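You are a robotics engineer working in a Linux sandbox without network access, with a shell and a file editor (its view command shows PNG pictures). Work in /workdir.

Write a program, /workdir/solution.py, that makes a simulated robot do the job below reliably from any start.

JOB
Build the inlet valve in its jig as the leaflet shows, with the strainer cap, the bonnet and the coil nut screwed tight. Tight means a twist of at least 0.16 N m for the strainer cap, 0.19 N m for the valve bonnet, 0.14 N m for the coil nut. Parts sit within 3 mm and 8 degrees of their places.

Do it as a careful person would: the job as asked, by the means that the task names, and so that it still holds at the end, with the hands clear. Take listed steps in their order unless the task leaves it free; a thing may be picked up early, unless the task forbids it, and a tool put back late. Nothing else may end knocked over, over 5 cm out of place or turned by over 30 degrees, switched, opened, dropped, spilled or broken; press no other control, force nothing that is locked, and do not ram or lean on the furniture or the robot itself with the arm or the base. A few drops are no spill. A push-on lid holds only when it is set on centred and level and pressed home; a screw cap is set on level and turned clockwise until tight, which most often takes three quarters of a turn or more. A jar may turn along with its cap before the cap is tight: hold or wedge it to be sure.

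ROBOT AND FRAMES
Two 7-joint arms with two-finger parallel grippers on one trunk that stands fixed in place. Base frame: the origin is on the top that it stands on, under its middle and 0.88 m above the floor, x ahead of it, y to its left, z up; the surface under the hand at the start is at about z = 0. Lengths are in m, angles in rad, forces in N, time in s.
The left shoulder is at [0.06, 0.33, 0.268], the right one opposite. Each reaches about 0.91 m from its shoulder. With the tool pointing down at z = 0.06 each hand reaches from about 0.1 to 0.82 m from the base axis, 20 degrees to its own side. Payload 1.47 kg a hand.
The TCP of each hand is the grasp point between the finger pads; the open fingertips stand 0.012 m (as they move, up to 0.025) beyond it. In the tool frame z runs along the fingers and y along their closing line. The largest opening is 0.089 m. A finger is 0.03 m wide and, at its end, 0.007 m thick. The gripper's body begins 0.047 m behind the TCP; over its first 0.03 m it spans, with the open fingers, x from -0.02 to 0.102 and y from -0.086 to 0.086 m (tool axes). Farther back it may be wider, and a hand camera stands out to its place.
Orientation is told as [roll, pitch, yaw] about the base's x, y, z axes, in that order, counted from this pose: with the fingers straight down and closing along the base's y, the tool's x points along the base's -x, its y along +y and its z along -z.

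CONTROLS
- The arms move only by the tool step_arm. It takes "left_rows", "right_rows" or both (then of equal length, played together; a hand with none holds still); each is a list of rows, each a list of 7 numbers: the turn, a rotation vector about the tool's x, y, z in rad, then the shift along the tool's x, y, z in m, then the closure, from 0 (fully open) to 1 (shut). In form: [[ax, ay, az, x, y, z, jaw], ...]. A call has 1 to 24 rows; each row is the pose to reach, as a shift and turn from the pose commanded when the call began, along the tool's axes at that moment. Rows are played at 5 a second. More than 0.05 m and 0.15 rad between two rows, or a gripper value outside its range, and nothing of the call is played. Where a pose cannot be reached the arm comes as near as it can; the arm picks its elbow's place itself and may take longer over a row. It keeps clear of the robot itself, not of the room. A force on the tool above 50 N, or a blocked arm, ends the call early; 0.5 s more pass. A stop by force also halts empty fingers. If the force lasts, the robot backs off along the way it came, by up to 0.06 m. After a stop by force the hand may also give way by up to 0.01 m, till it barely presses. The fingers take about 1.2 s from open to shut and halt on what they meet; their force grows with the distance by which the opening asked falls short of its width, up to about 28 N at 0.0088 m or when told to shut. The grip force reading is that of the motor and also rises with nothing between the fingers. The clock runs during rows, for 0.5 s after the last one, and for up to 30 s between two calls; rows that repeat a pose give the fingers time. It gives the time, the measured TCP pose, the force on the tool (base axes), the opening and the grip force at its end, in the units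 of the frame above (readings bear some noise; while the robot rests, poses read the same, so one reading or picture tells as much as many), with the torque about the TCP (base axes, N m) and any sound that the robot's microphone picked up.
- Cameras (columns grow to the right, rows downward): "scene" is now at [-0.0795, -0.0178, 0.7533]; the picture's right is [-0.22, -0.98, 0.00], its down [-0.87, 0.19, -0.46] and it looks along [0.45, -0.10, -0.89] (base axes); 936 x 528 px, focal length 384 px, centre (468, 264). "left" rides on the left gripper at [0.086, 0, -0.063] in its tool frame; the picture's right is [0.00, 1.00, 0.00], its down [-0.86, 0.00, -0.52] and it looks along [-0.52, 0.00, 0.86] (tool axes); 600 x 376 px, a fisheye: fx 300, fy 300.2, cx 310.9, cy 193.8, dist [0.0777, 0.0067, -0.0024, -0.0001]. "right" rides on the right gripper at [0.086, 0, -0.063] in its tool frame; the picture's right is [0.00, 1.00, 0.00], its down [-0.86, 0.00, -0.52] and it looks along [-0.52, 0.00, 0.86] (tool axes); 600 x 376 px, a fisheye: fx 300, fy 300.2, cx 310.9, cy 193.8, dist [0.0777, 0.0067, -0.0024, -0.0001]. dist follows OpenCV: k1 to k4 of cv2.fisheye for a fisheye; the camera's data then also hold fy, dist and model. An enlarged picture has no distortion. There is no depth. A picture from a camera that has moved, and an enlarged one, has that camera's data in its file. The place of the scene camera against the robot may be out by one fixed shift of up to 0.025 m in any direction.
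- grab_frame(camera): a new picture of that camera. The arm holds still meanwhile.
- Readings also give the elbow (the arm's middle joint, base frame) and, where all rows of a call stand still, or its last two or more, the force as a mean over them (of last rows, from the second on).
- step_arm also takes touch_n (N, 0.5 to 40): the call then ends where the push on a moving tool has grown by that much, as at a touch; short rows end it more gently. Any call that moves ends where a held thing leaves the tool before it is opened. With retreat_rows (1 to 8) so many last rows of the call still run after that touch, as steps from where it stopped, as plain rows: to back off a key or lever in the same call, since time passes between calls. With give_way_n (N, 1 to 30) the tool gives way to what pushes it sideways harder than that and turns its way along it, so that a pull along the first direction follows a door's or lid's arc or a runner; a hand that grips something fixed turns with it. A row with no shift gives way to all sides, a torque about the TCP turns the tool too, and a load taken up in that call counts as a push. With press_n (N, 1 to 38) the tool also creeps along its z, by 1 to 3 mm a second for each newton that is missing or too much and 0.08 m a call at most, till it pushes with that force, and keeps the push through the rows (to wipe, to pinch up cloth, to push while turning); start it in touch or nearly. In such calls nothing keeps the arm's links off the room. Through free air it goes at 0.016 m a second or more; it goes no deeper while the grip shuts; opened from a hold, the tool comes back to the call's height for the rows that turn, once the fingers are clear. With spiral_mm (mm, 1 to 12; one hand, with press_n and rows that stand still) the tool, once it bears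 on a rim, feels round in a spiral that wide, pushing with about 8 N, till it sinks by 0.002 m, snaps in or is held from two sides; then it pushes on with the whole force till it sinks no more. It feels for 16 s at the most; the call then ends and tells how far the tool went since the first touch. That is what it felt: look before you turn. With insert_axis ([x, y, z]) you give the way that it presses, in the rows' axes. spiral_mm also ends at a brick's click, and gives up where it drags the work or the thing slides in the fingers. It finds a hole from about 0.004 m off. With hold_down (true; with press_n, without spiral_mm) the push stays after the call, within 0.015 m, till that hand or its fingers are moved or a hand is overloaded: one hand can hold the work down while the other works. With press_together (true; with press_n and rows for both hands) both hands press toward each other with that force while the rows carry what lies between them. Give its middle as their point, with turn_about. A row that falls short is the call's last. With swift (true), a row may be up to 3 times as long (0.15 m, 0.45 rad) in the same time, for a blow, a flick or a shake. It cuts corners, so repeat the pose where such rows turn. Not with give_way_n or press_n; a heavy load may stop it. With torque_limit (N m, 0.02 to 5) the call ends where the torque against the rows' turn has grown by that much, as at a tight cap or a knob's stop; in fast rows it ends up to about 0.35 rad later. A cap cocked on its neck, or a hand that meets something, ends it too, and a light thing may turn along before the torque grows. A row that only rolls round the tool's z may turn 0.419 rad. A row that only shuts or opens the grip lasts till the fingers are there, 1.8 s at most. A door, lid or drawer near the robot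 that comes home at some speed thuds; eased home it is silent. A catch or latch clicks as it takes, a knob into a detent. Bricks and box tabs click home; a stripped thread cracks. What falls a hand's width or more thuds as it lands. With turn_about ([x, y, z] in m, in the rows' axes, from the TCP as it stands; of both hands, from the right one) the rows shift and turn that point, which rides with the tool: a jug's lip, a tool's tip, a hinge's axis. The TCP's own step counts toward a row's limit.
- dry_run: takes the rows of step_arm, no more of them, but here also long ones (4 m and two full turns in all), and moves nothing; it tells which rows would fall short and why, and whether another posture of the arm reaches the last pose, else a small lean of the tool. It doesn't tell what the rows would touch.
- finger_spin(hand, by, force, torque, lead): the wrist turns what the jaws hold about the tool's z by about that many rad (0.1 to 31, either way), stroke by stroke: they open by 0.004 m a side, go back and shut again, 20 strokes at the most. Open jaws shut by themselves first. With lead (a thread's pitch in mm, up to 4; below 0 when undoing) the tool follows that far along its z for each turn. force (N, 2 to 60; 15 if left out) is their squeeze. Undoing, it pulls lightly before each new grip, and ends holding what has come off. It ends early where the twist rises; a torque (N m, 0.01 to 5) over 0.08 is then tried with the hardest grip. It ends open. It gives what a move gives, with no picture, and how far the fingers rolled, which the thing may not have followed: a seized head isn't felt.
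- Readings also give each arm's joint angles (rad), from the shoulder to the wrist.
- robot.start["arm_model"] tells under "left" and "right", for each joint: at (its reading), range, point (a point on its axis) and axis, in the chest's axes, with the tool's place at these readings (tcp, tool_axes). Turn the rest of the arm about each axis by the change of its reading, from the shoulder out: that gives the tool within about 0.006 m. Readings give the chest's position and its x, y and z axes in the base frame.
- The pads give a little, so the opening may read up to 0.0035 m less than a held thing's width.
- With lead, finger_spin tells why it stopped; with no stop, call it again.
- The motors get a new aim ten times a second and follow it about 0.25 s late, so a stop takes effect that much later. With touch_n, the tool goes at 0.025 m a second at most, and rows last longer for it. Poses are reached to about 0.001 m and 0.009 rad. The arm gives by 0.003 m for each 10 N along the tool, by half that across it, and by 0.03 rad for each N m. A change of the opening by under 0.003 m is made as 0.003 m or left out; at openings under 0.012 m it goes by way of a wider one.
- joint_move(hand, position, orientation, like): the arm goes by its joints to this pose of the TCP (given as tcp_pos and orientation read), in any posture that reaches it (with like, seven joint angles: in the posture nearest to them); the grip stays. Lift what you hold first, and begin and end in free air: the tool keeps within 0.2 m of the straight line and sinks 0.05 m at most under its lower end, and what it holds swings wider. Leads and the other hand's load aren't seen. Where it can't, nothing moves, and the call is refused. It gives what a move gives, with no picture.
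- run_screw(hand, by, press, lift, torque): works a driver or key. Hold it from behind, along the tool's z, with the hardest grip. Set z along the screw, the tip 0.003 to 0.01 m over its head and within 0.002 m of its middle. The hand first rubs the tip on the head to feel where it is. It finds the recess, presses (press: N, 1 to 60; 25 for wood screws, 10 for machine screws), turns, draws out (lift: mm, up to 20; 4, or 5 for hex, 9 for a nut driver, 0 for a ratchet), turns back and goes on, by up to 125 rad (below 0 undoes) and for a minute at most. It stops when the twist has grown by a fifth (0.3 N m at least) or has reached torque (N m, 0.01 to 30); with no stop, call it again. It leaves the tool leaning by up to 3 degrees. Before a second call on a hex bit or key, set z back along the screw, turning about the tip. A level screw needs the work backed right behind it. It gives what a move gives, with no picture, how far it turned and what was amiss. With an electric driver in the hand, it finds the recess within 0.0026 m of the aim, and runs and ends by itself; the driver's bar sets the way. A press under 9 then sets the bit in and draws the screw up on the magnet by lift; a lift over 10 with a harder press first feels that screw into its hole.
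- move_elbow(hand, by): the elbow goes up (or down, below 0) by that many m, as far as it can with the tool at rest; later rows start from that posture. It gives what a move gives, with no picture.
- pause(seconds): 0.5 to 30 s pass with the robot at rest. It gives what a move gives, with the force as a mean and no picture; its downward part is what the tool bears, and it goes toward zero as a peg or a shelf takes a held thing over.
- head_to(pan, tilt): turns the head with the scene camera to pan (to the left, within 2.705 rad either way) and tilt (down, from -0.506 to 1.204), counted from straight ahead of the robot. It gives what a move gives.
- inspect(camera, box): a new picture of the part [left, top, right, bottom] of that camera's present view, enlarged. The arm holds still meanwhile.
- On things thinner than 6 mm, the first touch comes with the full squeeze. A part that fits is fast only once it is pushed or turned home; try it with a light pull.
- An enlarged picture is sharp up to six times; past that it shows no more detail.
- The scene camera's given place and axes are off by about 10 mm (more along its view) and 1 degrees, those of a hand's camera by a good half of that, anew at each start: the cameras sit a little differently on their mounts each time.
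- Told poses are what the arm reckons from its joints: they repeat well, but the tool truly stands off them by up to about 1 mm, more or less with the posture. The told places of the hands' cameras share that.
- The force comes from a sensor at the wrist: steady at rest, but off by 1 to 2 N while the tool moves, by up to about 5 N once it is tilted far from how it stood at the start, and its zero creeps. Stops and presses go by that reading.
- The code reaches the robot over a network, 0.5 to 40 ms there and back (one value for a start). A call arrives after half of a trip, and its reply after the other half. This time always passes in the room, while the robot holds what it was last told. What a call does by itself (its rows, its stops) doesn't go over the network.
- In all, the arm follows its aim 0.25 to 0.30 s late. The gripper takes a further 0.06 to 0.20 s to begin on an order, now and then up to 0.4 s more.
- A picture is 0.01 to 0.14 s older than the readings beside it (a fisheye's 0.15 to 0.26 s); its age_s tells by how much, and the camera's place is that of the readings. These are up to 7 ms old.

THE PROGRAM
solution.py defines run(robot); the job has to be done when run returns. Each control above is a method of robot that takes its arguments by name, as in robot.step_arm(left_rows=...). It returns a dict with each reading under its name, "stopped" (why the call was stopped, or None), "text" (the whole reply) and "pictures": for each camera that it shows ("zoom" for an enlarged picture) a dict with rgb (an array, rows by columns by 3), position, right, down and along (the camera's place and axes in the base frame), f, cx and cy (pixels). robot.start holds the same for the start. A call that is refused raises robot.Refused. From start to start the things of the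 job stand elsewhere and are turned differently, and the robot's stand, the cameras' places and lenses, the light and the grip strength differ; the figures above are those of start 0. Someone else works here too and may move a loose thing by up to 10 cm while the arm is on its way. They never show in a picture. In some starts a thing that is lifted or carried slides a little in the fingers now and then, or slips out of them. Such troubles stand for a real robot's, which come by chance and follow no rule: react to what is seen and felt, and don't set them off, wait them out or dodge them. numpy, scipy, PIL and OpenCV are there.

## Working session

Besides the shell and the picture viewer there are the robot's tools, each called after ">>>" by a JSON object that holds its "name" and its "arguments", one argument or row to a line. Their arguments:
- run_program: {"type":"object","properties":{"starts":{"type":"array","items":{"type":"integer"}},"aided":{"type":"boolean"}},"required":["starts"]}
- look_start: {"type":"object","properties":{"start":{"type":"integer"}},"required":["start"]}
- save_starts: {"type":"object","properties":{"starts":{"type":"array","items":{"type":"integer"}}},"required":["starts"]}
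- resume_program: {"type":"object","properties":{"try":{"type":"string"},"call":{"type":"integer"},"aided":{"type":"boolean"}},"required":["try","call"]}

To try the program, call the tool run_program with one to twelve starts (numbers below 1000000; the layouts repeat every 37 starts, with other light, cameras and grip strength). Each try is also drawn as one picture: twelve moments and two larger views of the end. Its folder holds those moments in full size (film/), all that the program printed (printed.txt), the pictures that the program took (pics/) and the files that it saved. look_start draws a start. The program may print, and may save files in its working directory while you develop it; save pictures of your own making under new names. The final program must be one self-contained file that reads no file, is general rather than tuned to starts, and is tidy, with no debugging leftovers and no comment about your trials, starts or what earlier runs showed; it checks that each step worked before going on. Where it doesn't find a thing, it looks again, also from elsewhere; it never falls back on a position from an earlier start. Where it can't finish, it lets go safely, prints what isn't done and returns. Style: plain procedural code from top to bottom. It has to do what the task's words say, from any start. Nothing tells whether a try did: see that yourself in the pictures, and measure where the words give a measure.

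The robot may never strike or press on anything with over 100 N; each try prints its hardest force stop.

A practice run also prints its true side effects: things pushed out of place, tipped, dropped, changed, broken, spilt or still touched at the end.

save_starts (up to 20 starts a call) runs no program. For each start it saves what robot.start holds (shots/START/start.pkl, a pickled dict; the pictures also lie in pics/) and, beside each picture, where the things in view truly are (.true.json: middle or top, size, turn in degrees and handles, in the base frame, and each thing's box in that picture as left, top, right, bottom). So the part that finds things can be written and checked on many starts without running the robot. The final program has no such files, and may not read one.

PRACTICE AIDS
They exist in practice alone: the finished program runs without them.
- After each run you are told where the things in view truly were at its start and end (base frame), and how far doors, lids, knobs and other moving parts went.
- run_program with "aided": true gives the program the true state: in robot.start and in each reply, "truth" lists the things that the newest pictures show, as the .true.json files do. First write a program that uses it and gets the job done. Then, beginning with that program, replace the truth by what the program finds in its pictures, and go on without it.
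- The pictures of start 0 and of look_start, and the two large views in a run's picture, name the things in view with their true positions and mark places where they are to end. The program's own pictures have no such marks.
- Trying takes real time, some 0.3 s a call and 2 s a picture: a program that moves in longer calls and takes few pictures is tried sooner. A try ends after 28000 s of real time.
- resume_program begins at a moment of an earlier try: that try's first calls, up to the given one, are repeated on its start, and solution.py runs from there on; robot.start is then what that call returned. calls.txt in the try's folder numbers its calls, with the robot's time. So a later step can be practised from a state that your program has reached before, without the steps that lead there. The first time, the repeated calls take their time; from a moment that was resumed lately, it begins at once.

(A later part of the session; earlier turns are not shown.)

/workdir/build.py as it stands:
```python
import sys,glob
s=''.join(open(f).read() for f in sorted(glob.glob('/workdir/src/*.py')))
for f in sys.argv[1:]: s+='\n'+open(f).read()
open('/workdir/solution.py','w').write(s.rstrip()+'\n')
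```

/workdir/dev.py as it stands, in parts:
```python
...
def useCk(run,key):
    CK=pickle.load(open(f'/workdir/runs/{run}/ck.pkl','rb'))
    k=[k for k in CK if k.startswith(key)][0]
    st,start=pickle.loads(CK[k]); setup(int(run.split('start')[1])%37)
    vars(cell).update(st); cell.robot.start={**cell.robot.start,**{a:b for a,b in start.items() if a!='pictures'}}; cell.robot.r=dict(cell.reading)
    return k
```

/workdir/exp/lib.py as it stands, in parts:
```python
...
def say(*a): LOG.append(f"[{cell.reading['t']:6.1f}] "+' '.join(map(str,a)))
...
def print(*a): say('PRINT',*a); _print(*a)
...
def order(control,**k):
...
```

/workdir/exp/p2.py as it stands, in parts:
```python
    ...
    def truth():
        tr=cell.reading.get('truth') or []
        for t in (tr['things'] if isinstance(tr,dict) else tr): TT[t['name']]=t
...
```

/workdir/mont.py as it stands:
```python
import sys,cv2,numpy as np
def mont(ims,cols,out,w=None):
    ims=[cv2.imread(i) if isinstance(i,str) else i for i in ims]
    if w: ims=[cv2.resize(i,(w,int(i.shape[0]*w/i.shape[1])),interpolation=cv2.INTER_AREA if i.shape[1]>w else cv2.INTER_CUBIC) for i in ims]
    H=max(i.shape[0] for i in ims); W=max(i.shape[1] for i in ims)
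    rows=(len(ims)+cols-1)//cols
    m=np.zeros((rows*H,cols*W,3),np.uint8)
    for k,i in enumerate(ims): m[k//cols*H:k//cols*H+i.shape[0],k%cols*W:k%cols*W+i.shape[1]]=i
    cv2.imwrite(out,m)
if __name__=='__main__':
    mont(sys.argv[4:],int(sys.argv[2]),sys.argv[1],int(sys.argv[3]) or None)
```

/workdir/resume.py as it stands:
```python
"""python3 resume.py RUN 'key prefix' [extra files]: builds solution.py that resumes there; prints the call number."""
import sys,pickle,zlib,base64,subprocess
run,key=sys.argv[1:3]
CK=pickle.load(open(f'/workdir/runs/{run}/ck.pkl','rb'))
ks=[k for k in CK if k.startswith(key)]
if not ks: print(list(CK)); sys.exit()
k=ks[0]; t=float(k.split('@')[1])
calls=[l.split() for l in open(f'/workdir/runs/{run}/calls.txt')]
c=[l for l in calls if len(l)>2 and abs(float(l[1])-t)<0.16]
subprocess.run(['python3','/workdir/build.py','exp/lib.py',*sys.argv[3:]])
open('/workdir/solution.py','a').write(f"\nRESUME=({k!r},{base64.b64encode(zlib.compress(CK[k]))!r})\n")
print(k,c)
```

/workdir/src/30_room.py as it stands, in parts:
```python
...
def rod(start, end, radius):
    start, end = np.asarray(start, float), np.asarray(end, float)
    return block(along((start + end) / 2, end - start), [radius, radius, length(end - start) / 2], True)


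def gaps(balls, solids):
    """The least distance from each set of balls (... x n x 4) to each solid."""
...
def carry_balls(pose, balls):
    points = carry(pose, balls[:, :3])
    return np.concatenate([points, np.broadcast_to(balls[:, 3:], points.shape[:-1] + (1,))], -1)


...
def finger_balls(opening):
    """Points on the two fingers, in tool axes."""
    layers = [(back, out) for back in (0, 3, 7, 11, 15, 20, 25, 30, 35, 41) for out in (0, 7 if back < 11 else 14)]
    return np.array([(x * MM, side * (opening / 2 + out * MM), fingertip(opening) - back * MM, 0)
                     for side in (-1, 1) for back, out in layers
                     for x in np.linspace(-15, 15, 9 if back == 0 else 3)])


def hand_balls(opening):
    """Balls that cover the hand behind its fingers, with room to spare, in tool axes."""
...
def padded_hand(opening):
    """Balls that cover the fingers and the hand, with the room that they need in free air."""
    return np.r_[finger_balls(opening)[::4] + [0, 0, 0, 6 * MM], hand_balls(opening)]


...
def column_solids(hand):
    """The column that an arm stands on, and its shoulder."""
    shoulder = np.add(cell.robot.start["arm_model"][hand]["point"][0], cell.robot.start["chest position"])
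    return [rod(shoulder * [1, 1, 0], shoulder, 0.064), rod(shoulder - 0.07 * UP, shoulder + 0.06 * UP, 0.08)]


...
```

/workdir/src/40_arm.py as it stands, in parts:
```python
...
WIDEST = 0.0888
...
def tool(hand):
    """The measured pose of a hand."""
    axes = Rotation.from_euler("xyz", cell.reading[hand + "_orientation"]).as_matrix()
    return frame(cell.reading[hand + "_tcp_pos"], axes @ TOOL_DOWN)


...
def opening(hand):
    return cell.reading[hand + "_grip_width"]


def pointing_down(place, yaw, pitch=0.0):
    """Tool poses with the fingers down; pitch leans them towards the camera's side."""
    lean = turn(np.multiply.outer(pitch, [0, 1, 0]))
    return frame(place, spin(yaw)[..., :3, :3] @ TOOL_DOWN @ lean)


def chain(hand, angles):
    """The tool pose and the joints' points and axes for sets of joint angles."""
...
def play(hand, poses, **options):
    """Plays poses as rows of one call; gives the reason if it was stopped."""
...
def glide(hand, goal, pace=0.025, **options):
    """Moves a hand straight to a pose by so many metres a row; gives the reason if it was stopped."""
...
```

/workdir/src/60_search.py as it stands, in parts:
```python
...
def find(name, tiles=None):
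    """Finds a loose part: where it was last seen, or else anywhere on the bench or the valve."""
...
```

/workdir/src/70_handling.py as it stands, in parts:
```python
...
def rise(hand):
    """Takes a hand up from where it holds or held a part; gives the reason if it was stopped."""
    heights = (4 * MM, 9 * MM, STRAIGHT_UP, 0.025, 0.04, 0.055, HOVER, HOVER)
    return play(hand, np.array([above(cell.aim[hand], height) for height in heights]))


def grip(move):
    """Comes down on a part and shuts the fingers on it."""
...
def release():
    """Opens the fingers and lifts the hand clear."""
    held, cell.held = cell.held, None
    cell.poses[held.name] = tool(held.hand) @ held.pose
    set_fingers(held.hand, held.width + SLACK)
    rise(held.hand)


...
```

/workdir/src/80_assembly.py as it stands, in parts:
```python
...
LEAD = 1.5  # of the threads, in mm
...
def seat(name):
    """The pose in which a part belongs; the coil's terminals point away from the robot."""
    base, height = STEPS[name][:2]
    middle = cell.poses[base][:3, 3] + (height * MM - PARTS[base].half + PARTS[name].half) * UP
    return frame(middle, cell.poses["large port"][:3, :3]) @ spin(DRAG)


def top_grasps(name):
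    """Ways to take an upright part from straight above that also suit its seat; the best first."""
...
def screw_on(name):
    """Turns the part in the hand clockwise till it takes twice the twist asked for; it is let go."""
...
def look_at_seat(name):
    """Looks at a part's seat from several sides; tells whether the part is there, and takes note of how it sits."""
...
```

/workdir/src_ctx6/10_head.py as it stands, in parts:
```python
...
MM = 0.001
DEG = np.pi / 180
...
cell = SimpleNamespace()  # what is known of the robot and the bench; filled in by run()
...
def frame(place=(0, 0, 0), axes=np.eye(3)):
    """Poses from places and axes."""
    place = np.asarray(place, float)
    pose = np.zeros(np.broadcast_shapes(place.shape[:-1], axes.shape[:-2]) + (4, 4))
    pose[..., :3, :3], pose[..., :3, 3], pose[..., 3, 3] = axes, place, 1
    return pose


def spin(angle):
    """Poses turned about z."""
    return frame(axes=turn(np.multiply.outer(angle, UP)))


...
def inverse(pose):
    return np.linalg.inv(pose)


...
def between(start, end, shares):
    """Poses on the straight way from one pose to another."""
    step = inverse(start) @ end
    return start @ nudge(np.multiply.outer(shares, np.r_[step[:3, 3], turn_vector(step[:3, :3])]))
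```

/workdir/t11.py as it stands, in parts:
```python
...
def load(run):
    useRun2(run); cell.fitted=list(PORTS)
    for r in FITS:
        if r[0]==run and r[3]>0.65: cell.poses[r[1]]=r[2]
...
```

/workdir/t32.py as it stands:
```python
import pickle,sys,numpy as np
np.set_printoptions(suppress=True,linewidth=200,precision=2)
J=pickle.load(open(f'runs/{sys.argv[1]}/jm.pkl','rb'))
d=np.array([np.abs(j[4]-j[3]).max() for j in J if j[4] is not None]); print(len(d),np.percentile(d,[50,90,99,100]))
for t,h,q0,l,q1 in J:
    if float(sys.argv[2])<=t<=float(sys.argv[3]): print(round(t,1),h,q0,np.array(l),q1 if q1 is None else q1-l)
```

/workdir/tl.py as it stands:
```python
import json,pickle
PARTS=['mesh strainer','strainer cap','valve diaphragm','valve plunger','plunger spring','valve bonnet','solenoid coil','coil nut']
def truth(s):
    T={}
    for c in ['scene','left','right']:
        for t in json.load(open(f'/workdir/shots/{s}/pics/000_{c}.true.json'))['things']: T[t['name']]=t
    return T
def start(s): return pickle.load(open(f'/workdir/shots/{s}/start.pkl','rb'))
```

```bash
cd /workdir && cat > t40.py <<'E'
from dev import *
useCk('035_start1131','coil nut')
J=pickle.load(open('runs/035_start1131/jm.pkl','rb'))
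for t0,hand,xyz,w in((923.2,'left',(176.9,-342.2,80.2),.0368),(955.7,'left',(179.6,-335.9,102.6),.0377),(990.9,'right',(177.3,-342.9,79.8),.0364),(1041.7,'right',(179.5,-335.5,102.2),.0364)):
    q=[j[4] for j in J if j[0]<t0 and j[1]==hand and j[4] is not None][-1]
    T=chain(hand,q)[0]; print(hand,T[:3,3],T[:3,0],T[:3,2]); T[:3,3]=np.array(xyz)*MM
    B=np.r_[finger_balls(w),hand_balls(w)]; b=carry_balls(T,B)
    g=gaps(b[:,None],column_solids('right')); i=g.min(0),g.argmin(0); print(i[0]*1e3,B[i[1]]*1e3,b[i[1]]*1e3)
# refused postures
for q in ([0.61,-0.66,0.04,3.02,-0.25,1.26,2.74],[0.583,-0.688,0.037,2.978,-0.253,1.248,2.545],[0.586,-0.735,0.162,3.046,-0.246,1.063,2.354],[-0.375,-1.41,0.332,3.067,0.665,1.625,0.136],[-0.36,-1.67,0.5,3.06,0.95,1.82,0.04]):
    T,P,A=chain('right',np.array(q)); B=padded_hand(WIDEST); b=carry_balls(T,B)
    g=gaps(b[:,None],column_solids('right')+[rod(P[1],P[2],0.05)]); i=g.min(0),g.argmin(0); print(q,i[0]*1e3,'\n',B[i[1]]*1e3,b[i[1]]*1e3)
E
python3 t40.py
```

```text
left [ 0.187  -0.3383  0.12  ] [ 0.7978  0.3353 -0.501 ] [-0.4632 -0.1911 -0.8654]
[19.7626 27.2837] [[-15.     -25.4     24.5733   0.    ]
 [-45.      -7.     -95.      17.    ]] [[ 143.7491 -328.4917   66.5213    0.    ]
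 [ 182.2976 -332.6769  184.9816   17.    ]]
left [ 0.1827 -0.3328  0.1202] [ 0.6131  0.6138 -0.4973] [-0.3544 -0.3489 -0.8676]
[18.5005 23.8163] [[-15.     -32.85    13.4925   0.    ]
 [-45.      -7.     -95.      17.    ]] [[ 142.4284 -326.5515   98.4707    0.    ]
 [ 180.7294 -325.4182  207.423    17.    ]]
right [ 0.1864 -0.3376  0.1197] [ 0.7989  0.3309 -0.5023] [-0.4637 -0.1932 -0.8647]
[20.2536 27.8196] [[-15.    -25.2    24.608   0.   ]
 [-45.     -7.    -95.     17.   ]] [[ 144.251  -329.3415   66.0331    0.    ]
 [ 182.7157 -332.9723  184.5431   17.    ]]
right [ 0.1821 -0.3326  0.1201] [ 0.614   0.6127 -0.4977] [-0.3485 -0.3553 -0.8674]
[18.8054 23.1564] [[-15.    -32.2    13.608   0.   ]
 [-45.     -7.    -95.     17.   ]] [[ 142.7433 -326.7914   97.7144    0.    ]
 [ 180.0248 -324.379   206.9619   17.    ]]
[0.61, -0.66, 0.04, 3.02, -0.25, 1.26, 2.74] [ 9.3936  5.8386 79.4684] 
 [[ 11.25    51.4     12.4089   6.    ]
 [ 92.       0.     -72.      26.    ]
 [ 92.       0.     -72.      26.    ]] [[ 133.6631 -300.3842   90.1844    6.    ]
 [ 170.8499 -344.8383  203.8873   26.    ]
 [ 170.8499 -344.8383  203.8873   26.    ]]
[0.583, -0.688, 0.037, 2.978, -0.253, 1.248, 2.545] [30.6775 27.3838 97.0699] 
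 [[ 11.25    51.4     12.4089   6.    ]
 [  6.      81.4    -59.5911  13.    ]
 [ 92.       0.     -72.      26.    ]] [[ 155.0007 -296.6711  106.0731    6.    ]
 [ 137.9247 -254.3116  169.5212   13.    ]
 [ 201.379  -344.172   215.0691   26.    ]]
[0.586, -0.735, 0.162, 3.046, -0.246, 1.063, 2.354] [ 34.8968  40.6824 120.5604] 
 [[   6.       81.4     -59.5911   13.    ]
 [   6.       68.4     -77.5911   13.    ]
 [   0.        0.     -160.       54.    ]] [[ 144.3938 -256.5251  153.8406   13.    ]
 [ 156.6854 -248.8792  170.6768   13.    ]
 [ 221.5273 -207.8037  245.6043   54.    ]]
[-0.375, -1.41, 0.332, 3.067, 0.665, 1.625, 0.136] [26.6731 10.7047 70.6699] 
 [[  -6.       81.4     -59.5911   13.    ]
 [  -6.       81.4     -59.5911   13.    ]
 [ -45.        7.     -112.       17.    ]] [[ 163.6699 -329.1807  196.7761   13.    ]
 [ 163.6699 -329.1807  196.7761   13.    ]
 [ 165.6711 -269.4164  275.6891   17.    ]]
[-0.36, -1.67, 0.5, 3.06, 0.95, 1.82, 0.04] [44.6729 20.1974 74.7389] 
 [[  -6.       81.4     -59.5911   13.    ]
 [   0.        0.     -160.       54.    ]
 [   0.        0.     -160.       54.    ]] [[ 168.5475 -275.0299  202.6506   13.    ]
 [ 190.8017 -248.3439  327.2962   54.    ]
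 [ 190.8017 -248.3439  327.2962   54.    ]]
```

```bash
cd /workdir && grep -n "" runs/034_start1123/log.txt | cut -c1-260 | sed -n '20,90p'; python3 t32.py 035_start1131 0 0
```

```text
20:[ 280.2]   sight mesh strainer True moved [0.0055 0.0699 0.    ] truth [257. -76.  65.] tilt 0
21:[ 287.6]   picked w 15.2 grip 27.6 held [ 0.1826  0.     34.6651] F [-0.1, 0.6, -0.3]
22:[ 291.7]   sight small port True moved [0.3889 0.5219 0.    ] 
23:[ 293.0]   in hand dx -0.3 dz 0.4 swing 0.1 score 0.81 0.82 
24:[ 303.0]     step_arm {'touch_n': 3} -> stopped in row 9 (right hand): TOUCH  xyz [265.2 -80.1  74.9] F [-0.2, 0.4, 0.3] T [-0.07, 0.0, 0.0] w 15.2
25:[ 303.0]   lowered, above goal by 0.2
26:[ 303.0]   release pitch 0 (265.0,-80.0,40.2) tilt 0.2 az 78
27:[ 317.1]   seated? d [-0.9 -0.6 -0. ] tilt 0.8 yaw 0.0 score 0.98 truth [265. -80.  40.] tilt 0 68.0
28:[ 317.1] ===== strainer cap
29:[ 317.1] pick right strainer cap pitch 0 w 32.0 cost 0.02 [1.  0.  0.  2.4 0.  0.8 1.8]
30:[ 322.5]   sight strainer cap True moved [-0.107  -0.0024 -0.    ] truth [301.  19.  24.] tilt 0
31:[ 329.7]   picked w 31.4 grip 27.9 held [-0.6514  0.     20.8991] F [-0.1, 0.6, -0.1]
32:[ 334.9]   sight small port True moved [-0.2106 -0.0518  0.    ] 
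33:[ 336.0] PRINT FORCED DROP strainer cap [-9. 15.  0.]
34:[ 339.2] PRINT Trouble: forced.
35:[ 341.7]     joint_move {} -> None {'heard': 'thud, thud'} xyz [269.9 -86.2 139.1] F [-0.2, 0.6, -0.1] T [-0.1, -0.01, 0.0] w 10.0
36:[ 351.4]   seated? d [-0.6 -1.2  0.6] tilt 1.2 yaw 0.0 score 0.29 truth [-131. -107. -864.] tilt 90 -14.0
37:[ 358.9] measure strainer cap ('NOT at', array([ 0.2644, -0.0811,  0.0526])) 
38:[ 358.9] survey 0
39:[ 398.7] measure strainer cap ('NOT at', array([ 0.2634, -0.147 ,  0.057 ])) 
40:[ 418.2] measure strainer cap ('NOT at', array([ 0.2635, -0.1461,  0.0542])) 
41:[ 438.6] measure strainer cap ('NOT at', array([ 0.2565, -0.1035,  0.0555])) 
42:[ 438.6] survey 1
43:[ 472.7] measure strainer cap ('NOT at', array([ 0.2586, -0.0527,  0.0414])) 
44:[ 491.0] measure strainer cap ('NOT at', array([ 0.2542, -0.0995,  0.0682])) 
45:[ 509.1] measure strainer cap ('NOT at', array([ 0.2558, -0.1402,  0.0697])) 
46:[ 509.1] survey 2
47:[ 574.1] measure strainer cap ('NOT at', array([ 0.2638, -0.15  ,  0.054 ])) 
48:[ 593.8] measure strainer cap ('NOT at', array([ 0.2543, -0.1201,  0.0631])) 
49:[ 593.8] survey 3
50:[ 640.3] measure strainer cap ('NOT at', array([ 0.2666, -0.1478,  0.0583])) 
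51:[ 653.0] measure strainer cap ('NOT at', array([ 0.2653, -0.1474,  0.0547])) 
52:[ 672.6] measure strainer cap ('NOT at', array([ 0.2638, -0.1097,  0.0278])) 
53:[ 687.1] measure strainer cap ('NOT at', array([ 0.269 , -0.0485,  0.0304])) 
54:[ 687.1] PRINT Trouble: the strainer cap isn't in sight.
55:[ 691.6] survey 0
56:[ 727.0] measure strainer cap ('NOT at', array([ 0.263 , -0.1471,  0.0544])) 
57:[ 748.0] measure strainer cap ('NOT at', array([ 0.2626, -0.1473,  0.0631])) 
58:[ 761.6] measure strainer cap ('NOT at', array([ 0.2618, -0.0533,  0.0297])) 
59:[ 761.6] survey 1
60:[ 793.8] measure strainer cap ('NOT at', array([ 0.2572, -0.0522,  0.0459])) 
61:[ 812.3] measure strainer cap ('NOT at', array([ 0.2545, -0.0998,  0.067 ])) 
62:[ 829.3] measure strainer cap ('NOT at', array([ 0.2496, -0.1804,  0.0479])) 
63:[ 829.3] survey 2
64:[ 838.6]     joint_move {} -> stopped (right hand): the arm was blocked (forearm on something outside); the commanded pose is now the measured one {'the right forearm leant on something, up to 76 N': '', 'hardest press of base, trunk or arm so far': '75 N',
65:[ 838.6] PRINT Trouble: stopped (right hand): the arm was blocked (forearm on something outside); the commanded pose is now the measured one.
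66:[ 839.8]     step_arm {} -> None {'hardest press of base, trunk or arm so far': '75 N', 'stops so far': 1} xyz [  54.7 -111.9  317.7] F [-0.1, 0.1, -0.4] T [0.04, -0.01, -0.02] w 88.8
67:[ 839.8] survey 0
68:[ 841.4]     joint_move {} -> None {'hardest press of base, trunk or arm so far': '75 N', 'stops so far': 1} xyz [ 197.9 -126.2  490.6] F [0.0, 0.2, -0.6] T [0.03, -0.04, -0.03] w 88.8
69:[ 843.0]     joint_move {} -> None {'hardest press of base, trunk or arm so far': '75 N', 'stops so far': 1} xyz [288.5 -25.  591.4] F [-0.1, 0.0, -0.3] T [0.04, -0.02, -0.02] w 88.8
70:[ 844.5]     joint_move {} -> None {'hardest press of base, trunk or arm so far': '75 N', 'stops so far': 1} xyz [293.9  36.3 601.3] F [-0.4, -0.1, -0.2] T [0.04, -0.02, -0.05] w 88.8
71:[ 846.0]     joint_move {} -> None {'hardest press of base, trunk or arm so far': '75 N', 'stops so far': 1} xyz [304.4   1.8 427.9] F [-0.1, 0.2, -0.6] T [0.05, -0.03, -0.03] w 88.8
72:[ 847.6]     joint_move {} -> None {'hardest press of base, trunk or arm so far': '75 N', 'stops so far': 1} xyz [ 280.  -220.   250.3] F [0.2, 0.3, -0.3] T [-0.03, 0.04, -0.01] w 88.8
73:[ 848.6]     pause {'seconds': 0.5} -> None {'hardest press of base, trunk or arm so far': '75 N', 'stops so far': 1} xyz [ 280.2 -219.7  250.2] F [0.3, 0.2, -0.4] T [-0.02, 0.05, -0.01] w 88.8
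74:[ 850.9]     joint_move {} -> None {'hardest press of base, trunk or arm so far': '75 N', 'stops so far': 1} xyz [ 359.6 -280.9  269.5] F [0.1, 0.3, -0.5] T [-0.05, -0.02, -0.04] w 88.8
75:[ 852.0]     pause {'seconds': 0.5} -> None {'hardest press of base, trunk or arm so far': '75 N', 'stops so far': 1} xyz [ 359.5 -280.7  269.3] F [0.0, 0.2, -0.5] T [-0.04, -0.03, -0.03] w 88.8
76:[ 854.1]     joint_move {} -> None {'hardest press of base, trunk or arm so far': '75 N', 'stops so far': 1} xyz [ 356.9 -121.8  270. ] F [-0.1, 0.2, -0.5] T [-0.02, -0.05, -0.03] w 88.8
77:[ 855.1]     pause {'seconds': 0.5} -> None {'hardest press of base, trunk or arm so far': '75 N', 'stops so far': 1} xyz [ 356.8 -121.7  269.9] F [-0.1, 0.3, -0.5] T [-0.03, -0.04, -0.03] w 88.8
78:[ 856.5]     joint_move {} -> None {'hardest press of base, trunk or arm so far': '75 N', 'stops so far': 1} xyz [359.8  40.3 269.4] F [-0.2, -0.1, -0.5] T [0.03, -0.05, -0.01] w 88.8
79:[ 857.5]     pause {'seconds': 0.5} -> None {'hardest press of base, trunk or arm so far': '75 N', 'stops so far': 1} xyz [359.9  39.6 269.6] F [-0.1, 0.0, -0.3] T [0.02, -0.03, -0.01] w 88.8
80:[ 860.1]     joint_move {} -> None {'hardest press of base, trunk or arm so far': '75 N', 'stops so far': 1} xyz [191.2  20.2 269.4] F [0.2, 0.0, -0.5] T [0.04, 0.02, 0.0] w 88.8
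81:[ 861.1]     pause {'seconds': 0.5} -> None {'hardest press of base, trunk or arm so far': '75 N', 'stops so far': 1} xyz [191.2  20.2 269.5] F [0.1, 0.1, -0.6] T [0.04, 0.01, -0.01] w 88.8
82:[ 863.0]     joint_move {} -> None {'hardest press of base, trunk or arm so far': '75 N', 'stops so far': 1} xyz [ 179.  -147.4  270. ] F [-0.1, 0.4, 0.0] T [-0.04, 0.0, -0.03] w 88.8
83:[ 864.0]     pause {'seconds': 0.5} -> None {'hardest press of base, trunk or arm so far': '75 N', 'stops so far': 1} xyz [ 178.9 -146.7  270. ] F [0.1, 0.3, -0.5] T [-0.01, -0.01, -0.02] w 88.8
84:[ 867.8]     joint_move {} -> None {'hardest press of base, trunk or arm so far': '75 N', 'stops so far': 1} xyz [ 214.8 -134.7  219.9] F [0.0, 0.3, 0.0] T [-0.04, 0.01, -0.02] w 88.8
85:[ 869.9]     joint_move {} -> None {'hardest press of base, trunk or arm so far': '75 N', 'stops so far': 1} xyz [ 256.6 -143.2  144.6] F [0.1, 0.2, -0.3] T [-0.02, 0.02, -0.01] w 88.8
86:[ 871.0]     pause {'seconds': 0.5} -> None {'hardest press of base, trunk or arm so far': '75 N', 'stops so far': 1} xyz [ 256.5 -143.6  144.7] F [0.0, 0.3, -0.2] T [-0.05, 0.0, 0.0] w 88.8
87:[ 875.0]     joint_move {} -> None {'hardest press of base, trunk or arm so far': '75 N', 'stops so far': 1} xyz [ 267.8 -139.5  144.3] F [0.1, 0.3, -0.4] T [-0.03, 0.02, -0.01] w 88.8
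88:[ 876.0]     pause {'seconds': 0.5} -> None {'hardest press of base, trunk or arm so far': '75 N', 'stops so far': 1} xyz [ 267.8 -139.5  144.3] F [0.1, 0.1, -0.2] T [0.0, 0.03, -0.01] w 88.8
89:[ 881.2]     joint_move {} -> None {'hardest press of base, trunk or arm so far': '75 N', 'stops so far': 1} xyz [ 271.6 -150.7  144.8] F [0.0, 0.2, -0.3] T [-0.02, 0.0, -0.01] w 88.8
90:[ 882.3]     pause {'seconds': 0.5} -> None {'hardest press of base, trunk or arm so far': '75 N', 'stops so far': 1} xyz [ 271.6 -150.6  144.8] F [-0.1, 0.2, -0.3] T [-0.02, -0.01, -0.01] w 88.8
201 [0.02 0.06 0.28 0.71]
```

```bash
cd /workdir && cat > t41.py <<'E'
import pickle,glob,re
for d in sorted(glob.glob('runs/0[23]*')):
    try: T=pickle.load(open(d+'/truth.pkl','rb')); L=open(d+'/log.txt').read()
    except: continue
    if 'solenoid coil' not in T or '===== coil nut' not in L: continue
    a,b=L.split('===== coil nut')[:2]
    s=[l for l in a.split('\n') if 'seated?' in l]
    sp=[l for l in b.split('\n') if 'finger_spin' in l]
    print(d[5:],s and s[-1].split()[-1],'->',T['solenoid coil']['yaw'],[re.sub(r".*-> ",'',l)[:0]+str(re.findall(r"'fingers rolled': [\d.]+",l))+l[l.find('xyz'):] for l in sp][-1:], len(sp))
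E
python3 t41.py; grep -c "isn't where it was" runs/0[23]*/log.txt | grep -v ":0"
```

```text
022_start42 [] -> -94.0 ['["\'fingers rolled\': 3.718"]xyz [ 265.2 -147.3  129.9] F [0.1, 0.4, 0.3] T [-0.08, 0.02, 0.01] w 39.2'] 3
028_start1110 -90.0 -> -90.0 ['["\'fingers rolled\': 7.557"]xyz [ 264.9 -148.1  129. ] F [-0.4, -1.5, -0.2] T [0.23, -0.06, -0.01] w 40.7'] 3
028_start1111 -90.0 -> -91.0 ['["\'fingers rolled\': 11.606"]xyz [ 265.4 -148.2  133. ] F [0.5, 0.1, 0.0] T [-0.01, 0.07, 0.01] w 39.3'] 3
028_start1113 -89.0 -> -93.0 ['["\'fingers rolled\': 7.645"]xyz [ 265.5 -147.7  129.6] F [1.7, -0.9, -0.4] T [0.14, 0.24, -0.02] w 41.2'] 3
028_start1114 -91.0 -> -92.0 ['["\'fingers rolled\': 7.383"]xyz [ 264.7 -147.5  130.3] F [0.4, -0.5, 0.2] T [0.1, 0.06, -0.01] w 39.3'] 3
028_start1118 -88.0 -> -88.0 ['["\'fingers rolled\': 7.418"]xyz [ 264.3 -148.8  129.2] F [1.0, 0.7, -0.4] T [-0.09, 0.13, 0.0] w 39.2'] 3
028_start1119 -90.0 -> -90.0 ['["\'fingers rolled\': 7.732"]xyz [ 264.6 -148.6  129.8] F [-0.2, -0.5, -0.3] T [0.06, -0.04, 0.02] w 39.2'] 3
028_start1121 -90.0 -> -90.0 ['["\'fingers rolled\': 11.397"]xyz [ 264.2 -148.1  133.4] F [0.6, 0.4, 0.6] T [-0.1, 0.08, -0.01] w 39.2'] 3
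031_start1116 -90.0 -> -90.0 ['["\'fingers rolled\': 7.54"]xyz [ 264.9 -148.   129.2] F [0.1, -0.7, -0.7] T [0.17, 0.03, 0.01] w 42.2'] 3
031_start1124 -91.0 -> -92.0 ['["\'fingers rolled\': 7.557"]xyz [ 264.7 -148.3  130.3] F [0.1, 0.6, 0.9] T [-0.09, 0.0, 0.0] w 42.5'] 3
031_start1126 -94.0 -> -96.0 ['["\'fingers rolled\': 7.4"]xyz [ 264.  -197.4  128.9] F [-1.0, -0.2, 0.8] T [0.03, -0.18, 0.0] w 39.6'] 3
031_start1130 -91.0 -> -91.0 ['["\'fingers rolled\': 7.662"]xyz [ 264.8 -196.9  129. ] F [-0.1, 0.3, -0.6] T [-0.04, -0.01, 0.01] w 39.9'] 3
031_start1141 -90.0 -> -91.0 ['["\'fingers rolled\': 10.507"]xyz [ 265.  -148.   131.4] F [0.0, 0.1, 0.8] T [-0.01, 0.0, 0.0] w 39.3'] 3
032_start1117 -90.0 -> -90.0 ['["\'fingers rolled\': 7.906"]xyz [ 263.9 -147.3  130.8] F [-0.1, -0.3, 0.1] T [0.04, 0.0, 0.0] w 41.1'] 3
032_start1127 -90.0 -> -91.0 ['["\'fingers rolled\': 7.767"]xyz [ 265.3 -147.4  129.2] F [-0.7, 0.9, 0.5] T [-0.12, -0.1, 0.0] w 39.0'] 3
032_start1133 -91.0 -> -91.0 ['["\'fingers rolled\': 7.662"]xyz [ 264.9 -147.6  129. ] F [-0.5, 0.3, 0.9] T [-0.09, -0.06, -0.03] w 39.3'] 3
032_start1134 -90.0 -> -91.0 ['["\'fingers rolled\': 7.767"]xyz [ 265.1 -147.2  128.3] F [0.5, -0.2, -0.6] T [0.03, 0.06, 0.01] w 39.2'] 3
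032_start1135 -86.0 -> -86.0 ['["\'fingers rolled\': 11.135"]xyz [ 264.7 -148.6  131.8] F [0.0, 0.5, -0.4] T [-0.08, 0.03, 0.0] w 41.3'] 3
032_start1138 -90.0 -> -91.0 ['["\'fingers rolled\': 7.924"]xyz [ 264.2 -197.6  129.6] F [0.7, -0.3, -0.5] T [0.07, 0.1, -0.01] w 39.2'] 3
032_start1139 -90.0 -> -90.0 ['["\'fingers rolled\': 7.662"]xyz [ 265.2 -147.   128.2] F [0.2, -0.9, -1.1] T [0.09, 0.04, 0.01] w 39.1'] 3
032_start1145 -90.0 -> -90.0 ['["\'fingers rolled\': 9.879"]xyz [ 264.  -147.9  131.5] F [0.0, -0.3, -1.1] T [0.04, -0.01, -0.01] w 39.3'] 3
034_start1112 -89.0 -> -90.0 ['["\'fingers rolled\': 7.313"]xyz [ 266.4 -149.4  129. ] F [0.9, 1.0, 0.3] T [-0.14, 0.12, 0.01] w 39.3'] 3
034_start1122 -90.0 -> -91.0 ['["\'fingers rolled\': 7.749"]xyz [ 264.9 -148.6  128.7] F [0.4, -0.7, 1.0] T [0.12, 0.06, 0.01] w 39.2'] 3
034_start1129 -89.0 -> -90.0 ['["\'fingers rolled\': 7.505"]xyz [ 264.9 -148.3  130.9] F [-0.3, 0.3, 0.6] T [-0.02, -0.06, 0.0] w 41.1'] 3
034_start1132 -87.0 -> -88.0 ['["\'fingers rolled\': 7.418"]xyz [ 264.1 -147.4  129.9] F [1.8, 1.6, 1.7] T [-0.18, 0.28, 0.02] w 39.2'] 3
034_start1140 -88.0 -> -100.0 ['["\'fingers rolled\': 7.662"]xyz [ 264.5 -148.2  130. ] F [-0.2, -0.2, 0.3] T [0.02, -0.06, -0.01] w 39.2'] 3
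035_start1131 -89.0 -> -89.0 ['["\'fingers rolled\': 7.679"]xyz [ 265.  -147.7  128.6] F [1.1, 0.1, -0.5] T [0.0, 0.18, 0.02] w 39.2'] 3
runs/028_start1113/log.txt:1
runs/032_start1145/log.txt:1
runs/034_start1129/log.txt:3
```

```bash
cd /workdir && sed -n '/===== solenoid coil/,$p' runs/034_start1140/log.txt | cut -c1-420
```

```text
[1128.0] ===== solenoid coil
[1128.0] pick left solenoid coil pitch 15 w 42.0 cost 0.39 [ 1.1  0.9  0.   1.1  0.   0.9 -0.1]
[1135.4]   sight solenoid coil True moved [-0.1891  0.304   0.    ] truth [ 406. -338.   30.] tilt 0
[1142.6]   picked w 41.6 grip 27.4 held [-1.372  0.    13.509] F [0.3, -0.3, 0.9]
[1144.7] set_down (404.7,-239.9,30.0) tilt 0.0 az 90
[1150.0]   in hand dx 0.2 dz -0.2 swing 0.3 score 1.03 1.04 
[1158.0]     step_arm {'touch_n': 3} -> stopped in row 9 (left hand): TOUCH  xyz [ 407.3 -241.    43.3] F [-0.2, 0.2, 0.6] T [-0.07, -0.09, 0.02] w 41.6
[1158.0]   lowered, above goal by -0.1
[1158.0]   release pitch 15 (405.1,-241.0,29.9) tilt 0.2 az -117
[1175.5] measure solenoid coil (404.8,-240.6,30.1) tilt 0.2 az 84 truth [ 401. -240.   30.] tilt 0
[1175.5] pick left solenoid coil pitch 0 w 42.0 cost 0.01 [ 1.   0.8  0.   1.2 -0.   1.2  1.4]
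[1182.5]   sight solenoid coil True moved [-0.2523 -0.2451  0.    ] truth [ 401. -240.   30.] tilt 0
[1189.7]   picked w 42.0 grip 27.5 held [-1.0095  0.     22.4398] F [-0.1, -0.2, 0.6]
[1196.9]   sight valve bonnet True moved [-0.1745 -0.0503 -0.    ] truth [ 265. -148.   76.] tilt 0
[1198.2]   in hand dx 0.4 dz -0.1 swing 0.4 score 0.97 1.00 
[1209.5]     step_arm {'touch_n': 3} -> stopped in row 8 (left hand): TOUCH  xyz [ 264.7 -148.1  103.5] F [-0.2, -0.1, 0.6] T [0.03, -0.03, 0.0] w 41.6
[1209.5]   lowered, above goal by 0.6
[1209.5]   release pitch -0 (265.6,-147.6,81.1) tilt 0.1 az -93
[1221.9]   seated? d [ 0.6 -0.6  0.1] tilt 0.3 yaw 6.3 score 1.03 truth [ 269. -148.   80.] tilt 0 -82.0
[1221.9] PRINT Trouble: the solenoid coil doesn't sit right.
[1235.2]   seated? d [ 0.3 -0.7  0.2] tilt 0.4 yaw 6.6 score 1.04 truth [ 269. -148.   80.] tilt 0 -82.0
[1235.2] pick left solenoid coil pitch 0 w 42.0 cost 0.12 [ 1.2  0.2  0.   1.9 -0.   1.  -1.6]
[1242.5]   sight solenoid coil True moved [-0.1383  0.0556  0.    ] truth [ 269. -148.   80.] tilt 0
[1249.6]   picked w 40.4 grip 27.1 held [-0.2302  0.     21.7595] F [-2.8, -1.6, 1.1]
[1253.8]   sight valve bonnet True moved [ 1.0076  0.0813 -0.    ] truth [ 266. -148.   76.] tilt 0
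[1255.0]   in hand dx -0.1 dz 0.8 swing 1.5 score 0.93 0.99 
[1260.7]     step_arm {'touch_n': 4} -> stopped in row 18 (left hand): TOUCH  xyz [ 264.5 -147.7  140.5] F [-0.2, -0.3, -0.9] T [0.05, -0.06, -0.01] w 40.4
[1260.7]   lowered, above goal by 38.2
[1263.2]     step_arm {'touch_n': 4} -> stopped in row 5 (left hand): TOUCH  xyz [ 264.2 -148.   140.6] F [-1.2, 0.1, -0.6] T [0.06, 0.0, 0.0] w 40.4
[1263.2]   lowered, above goal by 38.3
[1265.5]     step_arm {'touch_n': 4} -> stopped in row 4 (left hand): TOUCH  xyz [ 267.2 -147.2  142.3] F [-0.2, -0.2, 0.4] T [0.03, -0.04, -0.01] w 40.4
[1265.5]   lowered, above goal by 40.0
[1268.1]     step_arm {'touch_n': 4} -> stopped in row 6 (left hand): TOUCH  xyz [ 263.8 -147.2  140.9] F [-1.0, -1.6, 0.0] T [-0.04, -0.02, -0.01] w 40.4
[1268.1]   lowered, above goal by 38.6
[1270.4]     step_arm {'touch_n': 4} -> stopped in row 4 (left hand): TOUCH  xyz [ 267.1 -147.8  142.2] F [-0.4, -0.1, 0.7] T [0.02, -0.03, -0.01] w 40.4
[1270.4]   lowered, above goal by 39.9
[1272.8]     step_arm {'touch_n': 4} -> stopped in row 5 (left hand): TOUCH  xyz [ 266.2 -146.1  142.3] F [-0.3, 0.0, 0.8] T [0.03, -0.03, -0.01] w 40.4
[1272.8]   lowered, above goal by 40.0
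[1275.4]     step_arm {'touch_n': 4} -> stopped in row 6 (left hand): TOUCH  xyz [ 264.  -148.4  140.1] F [-0.6, 0.4, 0.5] T [0.07, -0.01, -0.01] w 40.4
[1275.4]   lowered, above goal by 37.9
[1275.4] PRINT Trouble: the solenoid coil doesn't go down into its seat.
[1277.6]   in hand dx 0.2 dz 4.1 swing 2.0 score 0.48 1.05 SLID
[1277.6] set_down (264.5,-148.6,190.0) tilt 2.1 az 23
[1280.8]   in hand dx 0.1 dz -0.2 swing -0.1 score 1.01 1.01 
[1288.2]     step_arm {'touch_n': 3} -> stopped in row 6 (left hand): TOUCH  xyz [ 333.5 -240.8   59.3] F [-0.1, -0.6, 0.3] T [0.01, -0.04, 0.0] w 40.4
[1288.2]   lowered, above goal by 3.2
[1288.2]   release pitch -2 (334.6,-240.3,33.3) tilt 0.3 az 140
[1302.3] measure solenoid coil (337.6,-238.9,30.1) tilt 0.2 az 91 truth [ 341. -239.   30.] tilt 0
[1302.3] pick left solenoid coil pitch 0 w 42.0 cost 0.02 [ 1.1  0.6  0.   1.4 -0.   1.1  0.9]
[1307.3]   sight solenoid coil True moved [-0.5825  0.0471  0.    ] truth [ 341. -239.   30.] tilt 0
[1314.5]   picked w 41.3 grip 27.4 held [-0.0482  0.     21.7381] F [-0.4, -0.5, 0.3]
[1320.7]   sight valve bonnet True moved [ 0.2713 -0.0191 -0.    ] truth [ 266. -147.   76.] tilt 0
[1322.8]   in hand dx -0.1 dz 0.1 swing 0.2 score 0.94 0.94 
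[1334.5]     step_arm {'touch_n': 3} -> stopped in row 10 (left hand): TOUCH  xyz [ 265.8 -147.5  102.4] F [-0.5, -0.5, 0.5] T [0.06, -0.1, -0.01] w 41.3
[1334.5]   lowered, above goal by 0.2
[1334.5]   release pitch 0 (265.7,-147.5,80.7) tilt 0.1 az 40
[1346.4]   seated? d [-0.  -0.1  0.2] tilt 0.2 yaw 0.4 score 1.04 truth [ 270. -148.   81.] tilt 0 -88.0
[1346.4] ===== coil nut
[1346.4] pick left coil nut pitch 0 w 28.0 cost 0.57 [ 1.3  1.   0.   0.9 -0.   1.3  2.5]
[1354.8]   sight coil nut True moved [-0.1484  0.063   0.    ] truth [ 263. -340.   19.] tilt 0
[1362.0]   picked w 27.2 grip 28.1 held [ 0.343  0.    22.4  ] F [-0.1, -0.2, 0.8]
[1367.7]   sight valve bonnet True moved [-0.5923  0.2428  0.    ] truth [ 266. -147.   76.] tilt 0
[1369.0]   in hand dx 0.6 dz -0.5 swing 0.6 score 1.02 1.03 
[1374.5]     step_arm {'touch_n': 4} -> stopped in row 18 (left hand): TOUCH  xyz [ 265.5 -147.7  136.1] F [0.2, -0.2, 0.8] T [0.01, -0.02, 0.0] w 27.2
[1374.5]   lowered, above goal by 7.7
[1429.0]     finger_spin {'by': 15, 'force': 25, 'torque': 0.28, 'lead': 1.5} -> None {'fingers rolled': 14.992, 'strokes': 6} xyz [ 264.7 -147.3  132.7] F [-0.2, -0.1, 0.2] T [0.02, -0.06, 0.0] w 41.3
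[1484.1]     finger_spin {'by': 15, 'force': 25, 'torque': 0.28, 'lead': 1.5} -> None {'fingers rolled': 14.992, 'strokes': 6} xyz [ 265.1 -147.2  129.7] F [-0.1, 0.1, 0.4] T [-0.01, -0.05, 0.0] w 39.2
[1532.9]     finger_spin {'by': 15, 'force': 25, 'torque': 0.28, 'lead': 1.5} -> the twist at the wrist rose to the torque asked for {'fingers rolled': 7.662, 'strokes': 5} xyz [ 264.5 -148.2  130. ] F [-0.2, -0.2, 0.3] T [0.02, -0.06, -0.01] w 39.2
[1545.9]   seated? d [-0.5 -0.4  0.3] tilt 0.0 yaw 0.0 score 1.02 truth [ 265. -147.  106.] tilt 0 -41.0
```

```bash
cd /workdir && cp -r src src_ctx7 && cat > exp/e20.py <<'E'
def peek(tag):
    r=order('grab_frame',camera='scene')
    say(tag,[(n[:6],np.array(TT[n]['centre'])*1e3,TT[n]['yaw'],TT[n]['tilt']) for n in ('solenoid coil','coil nut','valve bonnet') if n in TT])
def resumed(key):
    name='coil nut'; held,rolled=cell.held,0
    hand,start=held.hand,tool(held.hand)[2,3]
    cell.held,cell.poses[name]=None,tool(hand)@held.pose
    order('head_to',pan=-0.4,tilt=1.1)
    peek('start')
    for by in (15,15,2.5,2.5,2.5,2.5):
        reply=order("finger_spin",hand=hand,by=by,force=25,torque=0.28,lead=LEAD)
        cell.aim[hand],cell.closure[hand]=tool(hand),1-opening(hand)/0.089
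        rolled+=reply["fingers rolled"]; peek('rolled %.1f'%rolled)
        if reply["stopped"]: break
        place=np.r_[seat(name)[:2,3],max(start-rolled*LEAD*MM/(2*np.pi),start-5*MM)]
        glide(hand,pointing_down(place,np.arctan2(-cell.aim[hand][1,0],-cell.aim[hand][0,0])))
    rise(hand)
    look_at_seat(name); cell.fitted.append(name)
    c='solenoid coil'; cell.fitted.remove(c); look_at_seat(c)
    for extra in (0,10*DEG):
        move=top_grasps(c)[0]; P=cell.poses[c]; grip(move); h=move.hand
        goal=frame(P[:3,3],seat(c)[:3,:3])@spin(extra)@inverse(cell.held.pose)
        for T in between(cell.aim[h],goal,np.array([.33,.66,1])):
            play(h,np.array([T,T,T])); say('torque',cell.reading[h+'_wrist_torque'],cell.reading[h+'_contact_force'])
        release(); look_at_seat(c); peek('turned')
    cell.fitted.append(c); cell.fitted.remove(name); look_at_seat(name)
    grip(top_grasps(name)[0]); screw_on(name); look_at_seat(name); cell.fitted.remove(c); look_at_seat(c); peek('end')
E
python3 resume.py 034_start1140 'screw coil nut' exp/e20.py
```

```text
screw coil nut@1374.5 [['716', '1374.5', 's', 'step_arm']]
```

>>> {"name": "resume_program", "arguments": {
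  "try": "034_start1140",
  "call": 716,
  "aided": true
}}

```text
start 1140: the program ran to its end; ended at 1700 s after 119 calls; force stops 0; side effects: none; picture: runs/036_start1140/film.png
truly, at the start (base frame, m): mesh strainer middle [0.395, -0.047, 0.03], turned -82.0 degrees; valve diaphragm middle [0.161, -0.079, 0.022], turned 120.0 degrees; valve plunger middle [0.192, -0.223, 0.033], turned -101.0 degrees; plunger spring middle [0.203, 0.04, 0.02], turned -118.0 degrees; solenoid coil middle [0.406, -0.338, 0.03], turned -164.0 degrees; strainer cap middle [0.305, 0.114, 0.024], turned -140.0 degrees; valve bonnet middle [0.244, -0.265, 0.029], turned -97.0 degrees; coil nut middle [0.263, -0.34, 0.019], turned -54.0 degrees; humidity dial middle [0.315, -0.485, 0.348], turned to 0.0 degrees (shut 0.0, open 270.0); power switch middle [0.314, -0.445, 0.246], turned to 0.0 degrees (shut 0.0, open 70.0); blower switch middle [0.314, -0.525, 0.246], turned to 0.0 degrees (shut 0.0, open 70.0); water valve lever middle [0.206, -0.475, 0.065], turned to 0.0 degrees (shut 0.0, open 90.0); inlet valve body middle [0.265, -0.119, 0.03], turned -90.0 degrees; valve kit board middle [0.3, -0.12, 0.015], turned -90.0 degrees; valve leaflet middle [0.609, -0.02, 0.133], turned -84.0 degrees; humidifier door middle [0.268, -0.789, 0.297], turned to 0.1 degrees (shut 0.0, open 112.0)
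truly, at the end (base frame, m): mesh strainer middle [0.265, -0.08, 0.04], turned -73.0 degrees; valve diaphragm middle [0.265, -0.148, 0.046], turned 81.0 degrees; valve plunger middle [0.265, -0.149, 0.061], turned -75.0 degrees; plunger spring middle [0.265, -0.149, 0.082], turned -18.0 degrees; solenoid coil middle [0.269, -0.147, 0.08], turned -82.0 degrees; strainer cap middle [0.265, -0.08, 0.052], turned -161.0 degrees; valve bonnet middle [0.265, -0.148, 0.076], turned 84.0 degrees; coil nut middle [0.265, -0.148, 0.106], turned -42.0 degrees; inlet valve body middle [0.265, -0.119, 0.03], turned -90.0 degrees; valve kit board middle [0.3, -0.12, 0.015], turned -90.0 degrees; power switch middle [0.314, -0.445, 0.246], turned to 0.0 degrees (shut 0.0, open 70.0); humidity dial middle [0.315, -0.485, 0.348], turned to 0.0 degrees (shut 0.0, open 270.0); water valve lever middle [0.206, -0.475, 0.065], turned to 0.0 degrees (shut 0.0, open 90.0); blower switch middle [0.314, -0.525, 0.246], turned to 0.0 degrees (shut 0.0, open 70.0); valve leaflet middle [0.609, -0.02, 0.133], turned -84.0 degrees
truly, parts that move: humidity dial turns from 0 (shut) to 270 (open) degrees: 0 at the start, 0 to 0 on the way, 0 at the end; power switch turns from 0 (shut) to 70 (open) degrees: 0 at the start, 0 to 0 on the way, 0 at the end; blower switch turns from 0 (shut) to 70 (open) degrees: 0 at the start, 0 to 0 on the way, 0 at the end; water valve lever turns from 0 (shut) to 90 (open) degrees: 0 at the start, 0 to 0 on the way, 0 at the end; humidifier door turns from 0 (shut) to 112 (open) degrees: 0.1 at the start, 0.1 to 0.1 on the way, 0.1 at the end
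real 428 cpu 16 MB 241
```

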